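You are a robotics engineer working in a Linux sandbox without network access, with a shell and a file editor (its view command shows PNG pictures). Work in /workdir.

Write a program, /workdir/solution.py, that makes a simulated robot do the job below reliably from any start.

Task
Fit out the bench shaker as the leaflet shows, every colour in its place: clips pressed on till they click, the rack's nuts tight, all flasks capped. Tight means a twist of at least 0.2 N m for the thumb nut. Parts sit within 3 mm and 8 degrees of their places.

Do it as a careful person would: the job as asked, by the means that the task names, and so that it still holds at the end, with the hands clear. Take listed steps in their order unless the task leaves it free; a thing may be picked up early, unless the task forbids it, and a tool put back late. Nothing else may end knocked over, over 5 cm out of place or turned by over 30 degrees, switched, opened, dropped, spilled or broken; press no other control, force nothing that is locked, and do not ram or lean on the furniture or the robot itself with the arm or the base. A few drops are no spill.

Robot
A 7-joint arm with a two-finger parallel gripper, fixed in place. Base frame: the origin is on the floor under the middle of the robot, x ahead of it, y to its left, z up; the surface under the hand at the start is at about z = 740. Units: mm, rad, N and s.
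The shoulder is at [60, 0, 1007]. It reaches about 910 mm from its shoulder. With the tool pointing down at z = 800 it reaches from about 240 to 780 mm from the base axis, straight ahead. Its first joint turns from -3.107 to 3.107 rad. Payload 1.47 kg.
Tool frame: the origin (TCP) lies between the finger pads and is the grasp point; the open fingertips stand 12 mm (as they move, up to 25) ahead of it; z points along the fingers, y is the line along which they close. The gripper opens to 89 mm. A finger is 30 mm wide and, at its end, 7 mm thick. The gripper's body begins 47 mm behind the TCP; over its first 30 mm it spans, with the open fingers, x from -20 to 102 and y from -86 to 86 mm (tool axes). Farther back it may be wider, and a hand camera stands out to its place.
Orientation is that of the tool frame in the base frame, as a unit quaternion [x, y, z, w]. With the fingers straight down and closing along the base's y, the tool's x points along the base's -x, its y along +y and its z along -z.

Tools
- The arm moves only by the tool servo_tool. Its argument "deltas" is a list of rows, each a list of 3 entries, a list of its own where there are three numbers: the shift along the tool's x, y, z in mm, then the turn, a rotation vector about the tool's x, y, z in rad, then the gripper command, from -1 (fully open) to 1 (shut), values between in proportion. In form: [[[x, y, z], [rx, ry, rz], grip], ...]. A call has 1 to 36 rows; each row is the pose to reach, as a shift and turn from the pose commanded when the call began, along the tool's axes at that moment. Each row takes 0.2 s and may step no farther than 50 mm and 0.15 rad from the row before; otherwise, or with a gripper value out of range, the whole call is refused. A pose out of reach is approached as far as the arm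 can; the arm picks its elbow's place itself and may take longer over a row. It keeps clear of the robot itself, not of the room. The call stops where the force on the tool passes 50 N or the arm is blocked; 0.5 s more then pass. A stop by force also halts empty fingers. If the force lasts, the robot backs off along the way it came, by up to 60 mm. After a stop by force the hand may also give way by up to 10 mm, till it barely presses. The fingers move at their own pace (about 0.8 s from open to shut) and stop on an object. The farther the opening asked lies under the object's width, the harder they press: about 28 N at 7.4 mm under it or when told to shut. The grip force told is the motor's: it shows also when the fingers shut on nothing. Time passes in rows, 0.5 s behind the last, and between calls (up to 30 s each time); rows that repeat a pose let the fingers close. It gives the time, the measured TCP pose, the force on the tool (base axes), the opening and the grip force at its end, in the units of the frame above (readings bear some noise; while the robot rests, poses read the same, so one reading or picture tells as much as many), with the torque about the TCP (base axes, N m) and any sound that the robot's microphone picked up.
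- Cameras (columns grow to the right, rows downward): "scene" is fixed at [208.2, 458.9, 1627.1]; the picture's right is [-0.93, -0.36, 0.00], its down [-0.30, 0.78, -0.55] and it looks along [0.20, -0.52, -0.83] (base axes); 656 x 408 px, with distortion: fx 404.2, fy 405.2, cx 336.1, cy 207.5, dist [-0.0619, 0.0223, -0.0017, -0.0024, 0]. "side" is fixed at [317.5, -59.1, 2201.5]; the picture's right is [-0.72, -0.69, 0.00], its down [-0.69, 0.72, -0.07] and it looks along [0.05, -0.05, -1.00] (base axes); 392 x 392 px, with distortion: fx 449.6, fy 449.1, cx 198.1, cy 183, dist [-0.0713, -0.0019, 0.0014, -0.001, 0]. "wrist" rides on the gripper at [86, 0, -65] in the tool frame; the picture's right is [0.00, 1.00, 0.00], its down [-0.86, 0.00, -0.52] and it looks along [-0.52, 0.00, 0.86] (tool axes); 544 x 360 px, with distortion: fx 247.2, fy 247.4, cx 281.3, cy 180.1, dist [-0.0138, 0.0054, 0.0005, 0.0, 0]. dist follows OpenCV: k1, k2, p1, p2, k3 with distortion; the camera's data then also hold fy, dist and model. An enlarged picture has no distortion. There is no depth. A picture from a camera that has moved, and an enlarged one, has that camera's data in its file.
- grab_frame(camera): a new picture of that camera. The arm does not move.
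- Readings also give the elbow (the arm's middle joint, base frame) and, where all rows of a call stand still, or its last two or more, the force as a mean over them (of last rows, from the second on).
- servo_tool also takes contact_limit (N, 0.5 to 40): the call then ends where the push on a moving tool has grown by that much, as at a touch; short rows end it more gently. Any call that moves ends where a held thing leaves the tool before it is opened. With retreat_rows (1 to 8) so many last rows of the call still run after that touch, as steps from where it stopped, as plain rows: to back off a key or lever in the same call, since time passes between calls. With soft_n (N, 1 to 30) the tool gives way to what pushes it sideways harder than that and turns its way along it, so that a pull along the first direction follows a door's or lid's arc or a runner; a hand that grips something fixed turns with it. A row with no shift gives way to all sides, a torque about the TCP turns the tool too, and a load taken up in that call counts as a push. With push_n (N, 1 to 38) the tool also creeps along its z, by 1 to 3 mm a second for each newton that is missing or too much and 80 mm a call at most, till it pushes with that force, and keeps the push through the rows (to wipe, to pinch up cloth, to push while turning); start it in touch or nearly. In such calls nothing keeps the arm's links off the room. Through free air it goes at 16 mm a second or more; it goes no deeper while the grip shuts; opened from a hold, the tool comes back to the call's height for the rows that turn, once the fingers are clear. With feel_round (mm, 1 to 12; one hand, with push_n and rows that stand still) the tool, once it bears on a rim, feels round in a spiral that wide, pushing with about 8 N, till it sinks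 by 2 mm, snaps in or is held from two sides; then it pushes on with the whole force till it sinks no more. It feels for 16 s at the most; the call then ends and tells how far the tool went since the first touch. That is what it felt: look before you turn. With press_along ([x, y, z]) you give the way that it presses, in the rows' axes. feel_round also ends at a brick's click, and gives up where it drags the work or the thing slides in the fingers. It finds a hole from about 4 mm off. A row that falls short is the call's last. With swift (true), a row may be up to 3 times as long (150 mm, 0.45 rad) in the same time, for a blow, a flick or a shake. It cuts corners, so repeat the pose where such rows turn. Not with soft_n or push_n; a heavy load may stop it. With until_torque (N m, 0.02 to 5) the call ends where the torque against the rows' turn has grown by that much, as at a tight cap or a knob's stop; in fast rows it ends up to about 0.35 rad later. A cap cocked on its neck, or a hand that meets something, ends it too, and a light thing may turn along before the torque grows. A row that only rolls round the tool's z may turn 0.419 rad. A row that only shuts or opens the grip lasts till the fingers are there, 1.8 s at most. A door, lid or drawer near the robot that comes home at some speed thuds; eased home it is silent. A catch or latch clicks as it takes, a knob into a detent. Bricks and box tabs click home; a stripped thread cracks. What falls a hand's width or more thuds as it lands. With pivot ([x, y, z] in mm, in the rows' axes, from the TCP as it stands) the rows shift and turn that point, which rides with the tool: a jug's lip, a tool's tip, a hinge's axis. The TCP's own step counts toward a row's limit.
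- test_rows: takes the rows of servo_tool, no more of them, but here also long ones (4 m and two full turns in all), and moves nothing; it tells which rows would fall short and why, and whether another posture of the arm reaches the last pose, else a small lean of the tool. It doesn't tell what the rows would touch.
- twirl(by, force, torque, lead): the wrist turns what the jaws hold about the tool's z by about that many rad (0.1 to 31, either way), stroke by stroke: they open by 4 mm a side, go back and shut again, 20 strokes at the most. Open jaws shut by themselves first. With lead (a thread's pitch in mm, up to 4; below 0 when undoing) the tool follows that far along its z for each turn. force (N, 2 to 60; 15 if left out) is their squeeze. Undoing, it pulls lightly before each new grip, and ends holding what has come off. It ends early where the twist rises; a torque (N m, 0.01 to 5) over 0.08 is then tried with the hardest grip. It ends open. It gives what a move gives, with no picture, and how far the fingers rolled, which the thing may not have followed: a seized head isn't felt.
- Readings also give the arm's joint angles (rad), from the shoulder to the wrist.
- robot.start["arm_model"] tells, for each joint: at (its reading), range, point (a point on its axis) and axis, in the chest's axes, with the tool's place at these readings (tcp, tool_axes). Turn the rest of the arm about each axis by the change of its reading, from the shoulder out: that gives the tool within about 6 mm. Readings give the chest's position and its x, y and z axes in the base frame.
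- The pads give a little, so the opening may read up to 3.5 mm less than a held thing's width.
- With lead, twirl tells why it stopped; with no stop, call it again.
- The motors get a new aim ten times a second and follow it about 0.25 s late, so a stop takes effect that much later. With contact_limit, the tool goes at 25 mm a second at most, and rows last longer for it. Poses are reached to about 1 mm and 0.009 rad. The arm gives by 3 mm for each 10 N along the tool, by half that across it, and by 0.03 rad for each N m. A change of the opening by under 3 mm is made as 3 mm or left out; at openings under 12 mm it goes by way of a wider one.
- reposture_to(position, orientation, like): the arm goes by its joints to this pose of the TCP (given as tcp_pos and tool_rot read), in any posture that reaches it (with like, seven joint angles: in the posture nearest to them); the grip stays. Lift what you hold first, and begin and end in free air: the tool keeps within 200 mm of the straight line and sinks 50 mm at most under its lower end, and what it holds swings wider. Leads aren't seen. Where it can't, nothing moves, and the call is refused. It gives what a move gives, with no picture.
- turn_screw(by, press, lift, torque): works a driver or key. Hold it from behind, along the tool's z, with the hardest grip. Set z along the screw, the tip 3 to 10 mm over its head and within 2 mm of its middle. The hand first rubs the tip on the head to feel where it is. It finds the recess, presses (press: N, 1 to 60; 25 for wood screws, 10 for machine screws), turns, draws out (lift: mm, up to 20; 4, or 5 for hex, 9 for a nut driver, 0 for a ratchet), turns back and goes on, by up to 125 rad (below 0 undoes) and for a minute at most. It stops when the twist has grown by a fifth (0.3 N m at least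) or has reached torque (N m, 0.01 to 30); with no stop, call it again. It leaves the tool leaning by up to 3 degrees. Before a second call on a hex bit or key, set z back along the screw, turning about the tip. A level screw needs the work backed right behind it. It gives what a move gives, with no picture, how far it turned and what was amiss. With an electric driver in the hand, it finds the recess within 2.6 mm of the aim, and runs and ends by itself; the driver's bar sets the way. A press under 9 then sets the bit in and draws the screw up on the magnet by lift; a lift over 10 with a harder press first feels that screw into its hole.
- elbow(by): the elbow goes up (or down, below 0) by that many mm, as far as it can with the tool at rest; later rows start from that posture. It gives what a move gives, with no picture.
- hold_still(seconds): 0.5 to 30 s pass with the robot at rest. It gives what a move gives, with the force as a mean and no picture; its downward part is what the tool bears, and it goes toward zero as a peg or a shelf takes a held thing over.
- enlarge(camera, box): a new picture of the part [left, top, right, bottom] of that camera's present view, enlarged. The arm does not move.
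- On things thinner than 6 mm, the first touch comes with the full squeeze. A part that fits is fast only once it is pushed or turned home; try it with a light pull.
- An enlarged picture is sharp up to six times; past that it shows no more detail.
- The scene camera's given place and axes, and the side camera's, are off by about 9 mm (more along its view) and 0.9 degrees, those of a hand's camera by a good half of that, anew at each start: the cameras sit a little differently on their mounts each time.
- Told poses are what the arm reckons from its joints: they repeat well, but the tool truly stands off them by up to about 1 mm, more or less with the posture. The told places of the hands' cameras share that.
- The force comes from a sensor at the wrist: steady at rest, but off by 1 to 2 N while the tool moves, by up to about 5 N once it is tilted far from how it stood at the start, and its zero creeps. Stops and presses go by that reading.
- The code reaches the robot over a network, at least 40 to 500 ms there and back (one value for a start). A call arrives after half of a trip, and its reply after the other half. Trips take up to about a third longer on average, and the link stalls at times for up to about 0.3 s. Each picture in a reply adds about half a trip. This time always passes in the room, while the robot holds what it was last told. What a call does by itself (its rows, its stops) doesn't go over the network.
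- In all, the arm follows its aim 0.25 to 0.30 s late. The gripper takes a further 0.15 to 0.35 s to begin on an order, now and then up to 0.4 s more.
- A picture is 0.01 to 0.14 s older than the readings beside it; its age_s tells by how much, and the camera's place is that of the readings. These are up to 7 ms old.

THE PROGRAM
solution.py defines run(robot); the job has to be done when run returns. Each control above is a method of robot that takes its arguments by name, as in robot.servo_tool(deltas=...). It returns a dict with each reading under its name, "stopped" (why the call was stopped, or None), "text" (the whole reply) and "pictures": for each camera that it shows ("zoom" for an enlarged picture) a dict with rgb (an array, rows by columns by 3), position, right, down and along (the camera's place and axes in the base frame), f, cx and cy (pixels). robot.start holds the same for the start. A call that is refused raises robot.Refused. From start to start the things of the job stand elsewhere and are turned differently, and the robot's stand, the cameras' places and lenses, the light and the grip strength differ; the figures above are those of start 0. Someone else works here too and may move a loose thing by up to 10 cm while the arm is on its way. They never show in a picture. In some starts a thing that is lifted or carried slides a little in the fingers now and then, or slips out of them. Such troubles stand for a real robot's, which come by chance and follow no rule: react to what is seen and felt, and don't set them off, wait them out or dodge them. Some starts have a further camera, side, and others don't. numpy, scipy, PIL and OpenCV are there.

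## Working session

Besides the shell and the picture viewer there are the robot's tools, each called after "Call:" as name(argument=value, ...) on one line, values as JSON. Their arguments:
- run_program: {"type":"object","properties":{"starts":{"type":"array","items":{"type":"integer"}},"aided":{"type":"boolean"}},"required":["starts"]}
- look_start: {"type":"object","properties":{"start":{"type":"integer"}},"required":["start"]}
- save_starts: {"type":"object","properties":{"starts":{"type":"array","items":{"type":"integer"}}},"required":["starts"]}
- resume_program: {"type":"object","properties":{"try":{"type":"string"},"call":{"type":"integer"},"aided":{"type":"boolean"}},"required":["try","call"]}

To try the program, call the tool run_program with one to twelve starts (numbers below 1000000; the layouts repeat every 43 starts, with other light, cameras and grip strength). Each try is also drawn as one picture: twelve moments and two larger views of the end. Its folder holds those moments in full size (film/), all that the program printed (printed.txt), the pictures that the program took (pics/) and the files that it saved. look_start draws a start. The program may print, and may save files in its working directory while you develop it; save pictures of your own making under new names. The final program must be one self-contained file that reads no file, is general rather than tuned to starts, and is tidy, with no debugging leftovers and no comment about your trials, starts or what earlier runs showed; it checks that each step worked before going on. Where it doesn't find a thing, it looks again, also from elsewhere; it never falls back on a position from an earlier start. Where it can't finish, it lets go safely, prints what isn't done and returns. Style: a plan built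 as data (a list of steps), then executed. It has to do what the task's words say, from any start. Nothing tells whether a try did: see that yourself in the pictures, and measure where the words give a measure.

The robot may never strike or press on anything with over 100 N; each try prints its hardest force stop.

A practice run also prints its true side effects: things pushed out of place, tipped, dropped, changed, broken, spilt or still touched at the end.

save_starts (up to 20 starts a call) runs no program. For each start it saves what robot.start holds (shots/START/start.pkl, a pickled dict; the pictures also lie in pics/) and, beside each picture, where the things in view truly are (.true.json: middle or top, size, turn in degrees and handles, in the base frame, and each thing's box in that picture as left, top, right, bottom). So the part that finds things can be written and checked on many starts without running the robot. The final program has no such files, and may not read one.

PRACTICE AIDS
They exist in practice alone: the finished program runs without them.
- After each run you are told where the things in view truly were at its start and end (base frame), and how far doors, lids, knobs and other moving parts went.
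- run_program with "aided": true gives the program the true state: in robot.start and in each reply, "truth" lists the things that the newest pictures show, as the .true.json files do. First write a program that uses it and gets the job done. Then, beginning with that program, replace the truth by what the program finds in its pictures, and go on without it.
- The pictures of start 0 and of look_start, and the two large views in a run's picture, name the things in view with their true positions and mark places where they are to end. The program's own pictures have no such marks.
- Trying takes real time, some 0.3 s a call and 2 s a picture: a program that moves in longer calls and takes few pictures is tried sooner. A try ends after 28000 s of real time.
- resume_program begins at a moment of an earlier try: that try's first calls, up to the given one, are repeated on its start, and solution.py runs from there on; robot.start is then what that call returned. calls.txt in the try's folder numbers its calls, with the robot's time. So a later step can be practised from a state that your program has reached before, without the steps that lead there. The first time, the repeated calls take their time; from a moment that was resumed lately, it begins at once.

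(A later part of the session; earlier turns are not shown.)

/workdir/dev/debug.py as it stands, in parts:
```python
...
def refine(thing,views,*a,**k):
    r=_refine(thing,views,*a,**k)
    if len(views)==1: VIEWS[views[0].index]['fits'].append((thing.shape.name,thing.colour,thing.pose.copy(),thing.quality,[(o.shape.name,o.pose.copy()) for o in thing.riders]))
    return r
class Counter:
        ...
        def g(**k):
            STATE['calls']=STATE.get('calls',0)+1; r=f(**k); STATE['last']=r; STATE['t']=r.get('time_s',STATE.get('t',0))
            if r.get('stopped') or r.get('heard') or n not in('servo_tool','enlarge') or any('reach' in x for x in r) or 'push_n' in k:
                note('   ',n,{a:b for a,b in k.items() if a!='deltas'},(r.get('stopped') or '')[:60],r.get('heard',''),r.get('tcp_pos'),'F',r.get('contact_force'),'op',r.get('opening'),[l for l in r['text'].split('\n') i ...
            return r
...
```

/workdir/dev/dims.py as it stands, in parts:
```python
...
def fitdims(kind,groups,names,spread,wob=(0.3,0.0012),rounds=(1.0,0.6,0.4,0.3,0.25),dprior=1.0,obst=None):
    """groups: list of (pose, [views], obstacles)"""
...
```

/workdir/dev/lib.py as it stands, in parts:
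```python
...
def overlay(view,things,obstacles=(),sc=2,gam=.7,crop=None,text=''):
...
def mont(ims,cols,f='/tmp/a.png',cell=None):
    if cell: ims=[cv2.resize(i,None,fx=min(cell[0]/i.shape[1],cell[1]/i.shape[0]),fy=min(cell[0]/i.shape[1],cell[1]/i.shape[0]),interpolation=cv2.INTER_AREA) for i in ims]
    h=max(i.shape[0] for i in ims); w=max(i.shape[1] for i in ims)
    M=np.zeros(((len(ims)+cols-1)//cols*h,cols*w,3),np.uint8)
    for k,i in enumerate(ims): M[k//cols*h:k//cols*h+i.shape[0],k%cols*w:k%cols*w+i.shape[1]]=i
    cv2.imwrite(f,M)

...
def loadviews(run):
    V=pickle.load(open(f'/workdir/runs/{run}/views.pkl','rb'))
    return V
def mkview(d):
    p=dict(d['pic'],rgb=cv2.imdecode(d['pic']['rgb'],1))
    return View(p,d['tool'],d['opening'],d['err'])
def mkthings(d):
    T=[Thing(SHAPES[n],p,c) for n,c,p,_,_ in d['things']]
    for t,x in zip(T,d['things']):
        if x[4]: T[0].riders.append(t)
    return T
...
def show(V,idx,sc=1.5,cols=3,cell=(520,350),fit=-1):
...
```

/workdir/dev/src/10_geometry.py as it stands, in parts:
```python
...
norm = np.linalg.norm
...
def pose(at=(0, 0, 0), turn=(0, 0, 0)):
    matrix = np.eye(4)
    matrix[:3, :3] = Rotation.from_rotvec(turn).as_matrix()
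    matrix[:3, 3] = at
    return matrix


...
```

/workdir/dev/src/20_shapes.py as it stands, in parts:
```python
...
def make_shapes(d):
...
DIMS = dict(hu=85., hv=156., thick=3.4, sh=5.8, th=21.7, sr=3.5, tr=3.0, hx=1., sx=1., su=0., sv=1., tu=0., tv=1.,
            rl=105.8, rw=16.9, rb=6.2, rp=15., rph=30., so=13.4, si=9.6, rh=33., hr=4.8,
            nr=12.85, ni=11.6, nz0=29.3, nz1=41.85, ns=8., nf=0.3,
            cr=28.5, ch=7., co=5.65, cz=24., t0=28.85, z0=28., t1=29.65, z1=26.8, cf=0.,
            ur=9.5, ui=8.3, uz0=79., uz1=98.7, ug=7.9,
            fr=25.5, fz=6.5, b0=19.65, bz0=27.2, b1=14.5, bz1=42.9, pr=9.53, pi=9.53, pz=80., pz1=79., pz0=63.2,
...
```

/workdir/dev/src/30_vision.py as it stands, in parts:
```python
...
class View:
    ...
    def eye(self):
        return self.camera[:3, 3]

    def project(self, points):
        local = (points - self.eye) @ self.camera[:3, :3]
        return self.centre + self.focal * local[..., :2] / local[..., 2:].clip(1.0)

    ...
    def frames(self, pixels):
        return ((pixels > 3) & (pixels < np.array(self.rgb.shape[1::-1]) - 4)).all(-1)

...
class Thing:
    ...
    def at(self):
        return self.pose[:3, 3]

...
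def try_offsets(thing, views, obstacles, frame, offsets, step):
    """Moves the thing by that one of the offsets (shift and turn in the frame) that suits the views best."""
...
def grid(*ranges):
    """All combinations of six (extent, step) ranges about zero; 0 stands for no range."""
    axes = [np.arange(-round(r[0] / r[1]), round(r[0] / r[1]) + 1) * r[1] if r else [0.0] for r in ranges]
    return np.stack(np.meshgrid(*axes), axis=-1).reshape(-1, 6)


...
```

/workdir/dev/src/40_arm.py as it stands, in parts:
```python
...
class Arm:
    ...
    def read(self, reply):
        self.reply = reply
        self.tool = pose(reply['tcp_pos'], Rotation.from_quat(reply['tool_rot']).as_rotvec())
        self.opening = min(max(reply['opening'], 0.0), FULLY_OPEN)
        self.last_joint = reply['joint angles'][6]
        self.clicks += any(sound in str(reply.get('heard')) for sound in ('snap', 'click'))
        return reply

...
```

View /tmp/a.png

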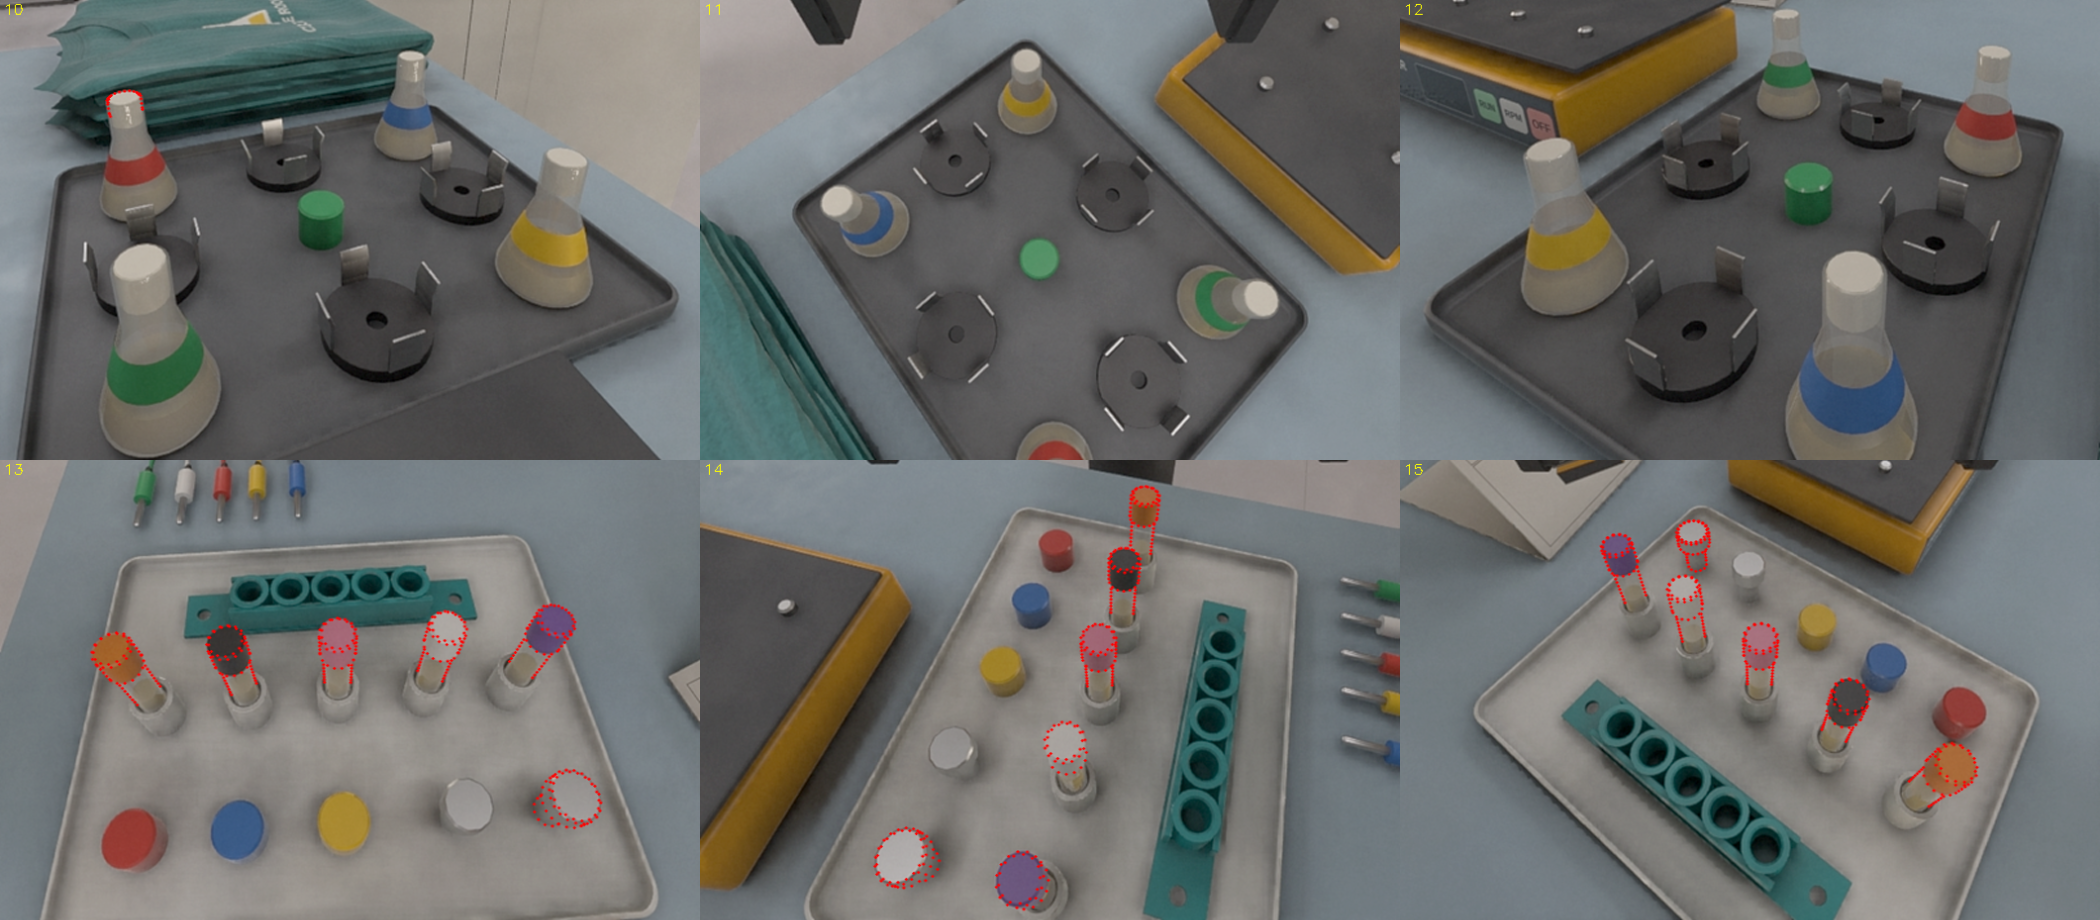

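```bash
cd /workdir; cat dev/dims.py; cat > /tmp/d2.py <<'E'
exec(open('/workdir/dev/lib.py').read())
V=loadviews('012_start0')
show(V,[41,42,43,44,46,47,48,75,76,110,112,138],sc=1.2,cols=4,cell=(520,350))
E
python3 /tmp/d2.py
```

```text
import sys; sys.path.insert(0,'/workdir/dev')
from lib import *
import lib
def fitdims(kind,groups,names,spread,wob=(0.3,0.0012),rounds=(1.0,0.6,0.4,0.3,0.25),dprior=1.0,obst=None):
    """groups: list of (pose, [views], obstacles)"""
    D=dict(lib.DIMS); poses=[g[0].copy() for g in groups]; W=[[np.eye(4) for v in g[1]] for g in groups]
    sp=np.maximum(spread,1e-6); base=[g[0].copy() for g in groups]
    nv=sum(len(g[1]) for g in groups); x=np.zeros(len(names)+6*len(groups)+6*nv)
    dsc=np.array([dprior*(0.01 if abs(D[n]-1)<.1 else 1) for n in names]); ws=np.array([wob[0]]*3+[wob[1]]*3)
    def shp(x): 
        d=dict(D); d.update({n:D[n]+x[i]*dsc[i] for i,n in enumerate(names)}); return make_shapes(SimpleNamespace(**d))[kind],d
    def P(x,gi,k):
        a=x[len(names)+6*gi:][:6]*sp; w=x[len(names)+6*len(groups)+6*k:][:6]*ws
        return base[gi]@pose(a[:3],a[3:]),pose(w[:3],w[3:])
    for tol in rounds:
        S,_=shp(x); k=0; H=np.eye(len(x)); b=-x.copy(); res=[]; out=[]
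        Sd=[shp(x+1e-4*np.eye(len(x))[i])[0] for i in range(len(names))]
        for gi,g in enumerate(groups):
            for v in g[1]:
                p,w=P(x,gi,k); T=v.camera@inv(v.camera@w)@p; th=Thing(S,T); eye=carry(inv(T),v.eye)
                E=S.edges(eye); ends=carry(T,E[:,::4]).reshape(-1,3); vis=v.shows(ends,[th.body,*g[2]]).reshape(-1,2).all(1)
                sc=v.scale(th.at); off,wt,pts,gain=edge_equations(v,carry(T,E[vis]),max(.8,tol*sc))
                J=np.zeros((len(off),len(x)))
                for i,Si in enumerate(Sd):
                    Ei=Si.edges(eye)
                    if Ei.shape==E.shape: J[:,i]=(((Ei-E)[vis,2]@T[:3,:3].T)*gain).sum(1)/1e-4
                J[:,len(names)+6*gi:][:,:6]=motion_gain(T,pts,gain)*sp
                J[:,len(names)+6*len(groups)+6*k:][:,:6]=-motion_gain(v.camera,pts,gain)*ws
                wt=wt/(0.3**2+(0.1*sc)**2); H+=J.T@(J*wt[:,None]); b+=J.T@(off*wt); k+=1; res.append(np.median(abs(off))/sc); out.append((v,th,g[2]))
        x=x+np.linalg.solve(H,b)
    S,d=shp(x); sd=np.sqrt(np.diag(inv(H)))
    print(kind,'med',np.median(res).round(3),', '.join(f'{n}={d[n]:.3f}±{sd[i]*dsc[i]:.2f}' for i,n in enumerate(names)))
    print('  pose changes',[np.round((x[len(names)+6*gi:][:6]*sp)[:3],1).tolist() for gi in range(len(groups))])
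    return out,x[len(names)+6*len(groups):].reshape(-1,6)*ws
if __name__=='__main__':
    cals=pickle.load(open('/tmp/cals.pkl','rb')); G=[]
    for s in cals:
        sh=pickle.load(open(f'runs/010_start{s}/shots.pkl','rb')); G.append((cals[s][0],[oldview(p,cals[s][1]) for p in sh[1:9]],[]))
    out,w=fitdims('SHAKER',G,'hu hv thick sh th sr tr su sv tu tv'.split(),[2,2,2,0,0,.01],wob=(.6,.003))
    print(np.c_[w[:,:3],w[:,3:]*1000].round(1))
```

View /tmp/a.png

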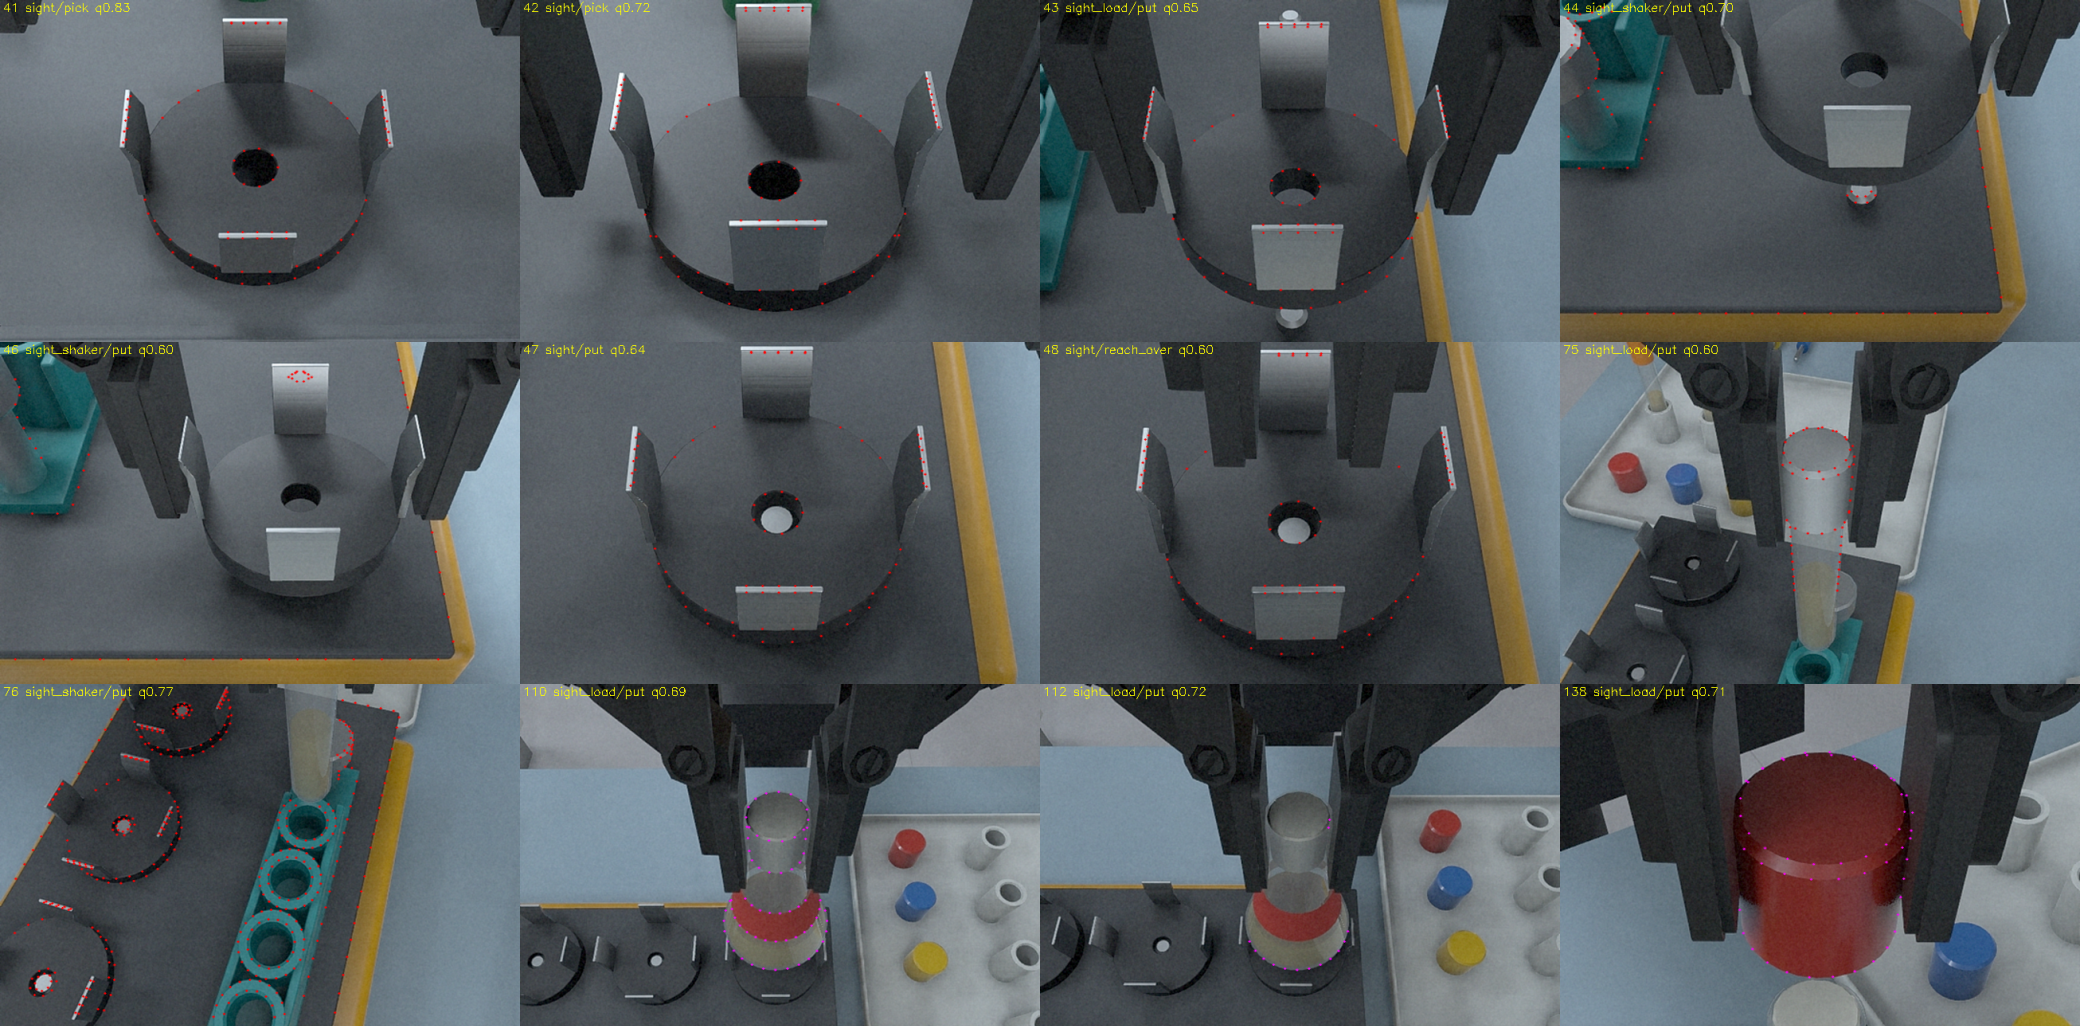

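```bash
cd /workdir; cat > /tmp/d3.py <<'E'
import sys; sys.path.insert(0,'/workdir/dev')
from dims import *
import lib
def groups(shape,zfix):
    G=[]
    for run in ('012_start0','012_start26'):
        V=loadviews(run); first=next(i for i,v in enumerate(V) if v['by']=='sight/pick')
        T=mkthings(V[first]); sv=[mkview(v) for v in V if v['by'].startswith('survey')]
        dz=np.mean([t.at[2] for t in T if t.shape.name in('cap','flask','tube','rack')])
        for t in T:
            if t.shape.name!=shape or norm(t.at[:2]-[980,18])<9: continue
            vs=[v for v in sv if v.frames(v.project(t.at[None]))[0]]
            vs+=[mkview(v) for v in V if v['by']=='sight/pick' and v['fits'][-1][0]==shape and norm(v['fits'][-1][2][:3,3]-t.at)<8]
            p=t.pose.copy(); p[2,3]=dz
            G.append((p,vs,[o.body for o in T if o is not t]))
        print(run,dz,T[0].at)
    return G
lib.DIMS.update(ch=8.,z0=29.,z1=27.8,cf=0.)
out,w=fitdims('CLIP',groups('clip',1),'cr ch co t0 z0 t1 z1 cf'.split(),[1,1,.05,0,0,.02],wob=(.35,.0015),rounds=(.6,.4,.3,.25,.2,.2))
mont([overlay(v,[t],o,sc=1.5) for v,t,o in out if v.focal>500][:8],4,cell=(520,350))
out,w=fitdims('FLASK',groups('flask',1),'fr fz b0 bz0 b1 bz1 pr pi pz pz0'.split(),[1,1,.05,0,0,0],wob=(.35,.0015),rounds=(.6,.4,.3,.25))
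out,w=fitdims('NUT',groups('nut',1),'nr ni nz0 nz1 ns nf'.split(),[1,1,.5,0,0,0],wob=(.35,.0015),rounds=(.6,.4,.3,.25))
out,w=fitdims('CAP',groups('cap',1),'kr ki kz kh kf'.split(),[1,1,.05,0,0,0],wob=(.35,.0015),rounds=(.6,.4,.3,.25))
E
python3 /tmp/d3.py
```

```text
012_start0 743.3691807520521 [560.152 -99.645 812.911]
012_start26 744.5948548657141 [608.408 325.481 813.908]
CLIP med 0.243 cr=28.386±0.02, ch=8.660±0.12, co=5.516±0.01, t0=28.678±0.01, z0=29.634±0.11, t1=29.389±0.02, z1=28.326±0.11, cf=1.266±0.13
  pose changes [[0.0, -0.2, -0.0], [0.3, 0.0, 0.0], [-0.0, 0.3, 0.0], [0.0, -0.2, -0.0], [-0.1, -0.3, 0.0], [-0.1, -0.4, -0.0], [-0.0, 0.2, 0.0], [-0.3, 0.0, 0.0]]
012_start0 743.3691807520521 [560.152 -99.645 812.911]
012_start26 744.5948548657141 [608.408 325.481 813.908]
FLASK med 0.164 fr=25.878±0.02, fz=5.233±0.15, b0=19.785±0.01, bz0=26.056±0.13, b1=14.610±0.01, bz1=41.811±0.12, pr=9.546±0.01, pi=9.595±0.01, pz=79.646±0.11, pz0=62.337±0.12
  pose changes [[0.0, -0.3, 0.0], [0.0, 0.4, -0.0], [-0.2, 0.5, -0.0], [0.4, -0.2, 0.0], [0.3, -0.3, -0.0], [0.0, -0.1, -0.0], [-0.0, -0.2, 0.0], [0.1, -0.4, 0.0]]
012_start0 743.3691807520521 [560.152 -99.645 812.911]
012_start26 744.5948548657141 [608.408 325.481 813.908]Traceback (most recent call last):
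  File "/tmp/d3.py", line 22, in <module>
    out,w=fitdims('NUT',groups('nut',1),'nr ni nz0 nz1 ns nf'.split(),[1,1,.5,0,0,0],wob=(.35,.0015),rounds=(.6,.4,.3,.25))
          ~~~~~~~^^^^^^^^^^^^^^^^^^^^^^^^^^^^^^^^^^^^^^^^^^^^^^^^^^^^^^^^^^^^^^^^^^^^^^^^^^^^^^^^^^^^^^^^^^^^^^^^^^^^^^^^^^
  File "/workdir/dev/dims.py", line 22, in fitdims
    sc=v.scale(th.at); off,wt,pts,gain=edge_equations(v,carry(T,E[vis]),max(.8,tol*sc))
                                       ~~~~~~~~~~~~~~^^^^^^^^^^^^^^^^^^^^^^^^^^^^^^^^^^
  File "<string>", line 417, in edge_equations
  File "<string>", line 299, in sample
cv2.error: OpenCV(4.12.0) /io/opencv/modules/imgproc/src/imgwarp.cpp:1703: error: (-215:Assertion failed) !_map1.empty() in function 'remap'
```

View /tmp/a.png

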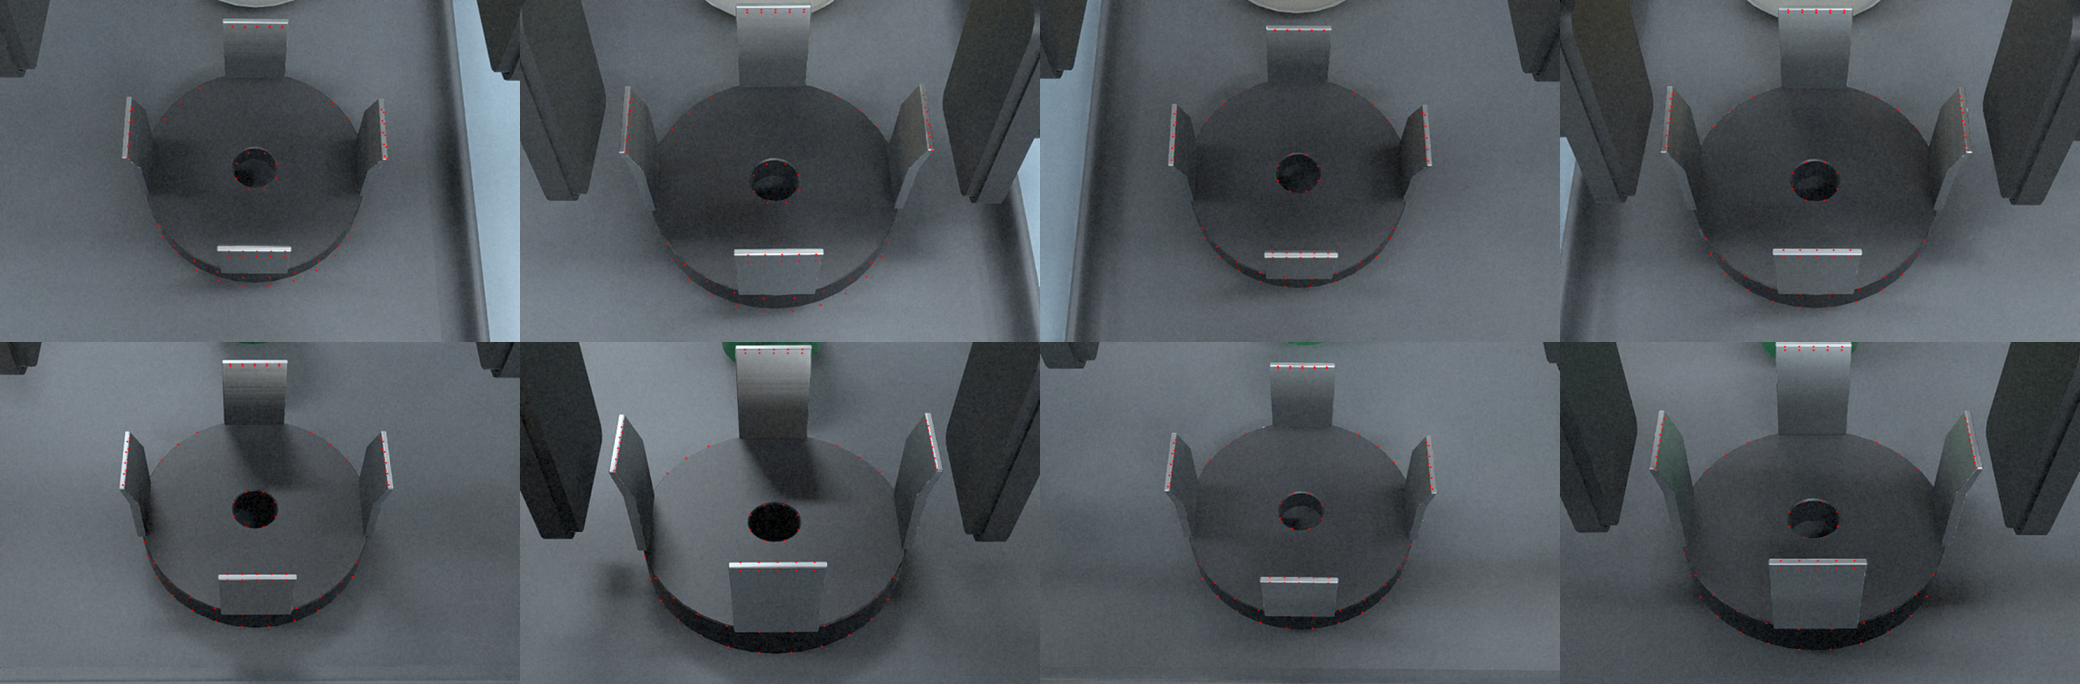

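```bash
cd /workdir; cat > /tmp/d3.py <<'E'
import sys; sys.path.insert(0,'/workdir/dev')
from dims import *
import lib
def groups(shape,S):
    G=[]
    for run,dz in (('012_start0',743.4),('012_start26',744.4)):
        V=loadviews(run)
        for v in V:
            if v['by']=='sight/pick' and v['fits'][-1][0]==shape:
                p=v['fits'][-1][2].copy(); w=mkview(v); p[:3,3]+=(p[:3,3]-w.eye)*(dz-p[2,3])/(p[2,3]-w.eye[2])
                t=Thing(S,p); try_offsets(t,[w],[],p,grid((2,.25),(2,.25),0,0,0,0),.3); refine(t,[w],[],[1,1,.01,0,0,.02],tolerances=(.4,.3,.25,.2))
                G.append((t.pose,[w],[],t.quality))
    print('q',np.mean([g[3] for g in G]).round(3),end=' ')
    return G
for ch,z0,z1,t0,t1 in ((7,28,26.8,28.85,29.65),(8,29,27.8,28.85,29.65),(8,30,29.3,28.6,29.8),(8,29.5,29,28.6,29.7),(8,30.5,30,28.5,29.6)):
    lib.DIMS.update(ch=ch,z0=z0,z1=z1,t0=t0,t1=t1,cf=0.)
    S=make_shapes(SimpleNamespace(**lib.DIMS))['CLIP']
    out,w=fitdims('CLIP',groups('clip',S),'cr ch co t0 z0 t1 z1'.split(),[1,1,.3,0,0,.02],wob=(.01,.0015),rounds=(.4,.3,.25,.2,.15,.15))
mont([overlay(v,[t],o,sc=2) for v,t,o in out][1:12:2],3,cell=(700,470))
E
python3 /tmp/d3.py | grep -v "pose changes"
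```

```text
q 0.752 CLIP med 0.08 cr=28.597±0.02, ch=7.492±0.04, co=5.596±0.01, t0=28.971±0.02, z0=28.594±0.04, t1=29.364±0.02, z1=27.137±0.04
q 0.779 CLIP med 0.102 cr=28.631±0.02, ch=7.479±0.04, co=5.600±0.01, t0=28.940±0.02, z0=28.787±0.04, t1=29.511±0.02, z1=27.606±0.04
q 0.781 CLIP med 0.066 cr=28.676±0.02, ch=7.415±0.04, co=5.620±0.01, t0=28.953±0.02, z0=28.969±0.04, t1=30.004±0.02, z1=29.018±0.04
q 0.79 CLIP med 0.073 cr=28.686±0.02, ch=7.481±0.04, co=5.616±0.01, t0=28.984±0.02, z0=28.696±0.04, t1=30.132±0.02, z1=28.383±0.04
q 0.763 CLIP med 0.08 cr=28.655±0.02, ch=7.585±0.04, co=5.631±0.01, t0=28.766±0.02, z0=29.724±0.05, t1=29.911±0.02, z1=29.462±0.04
```

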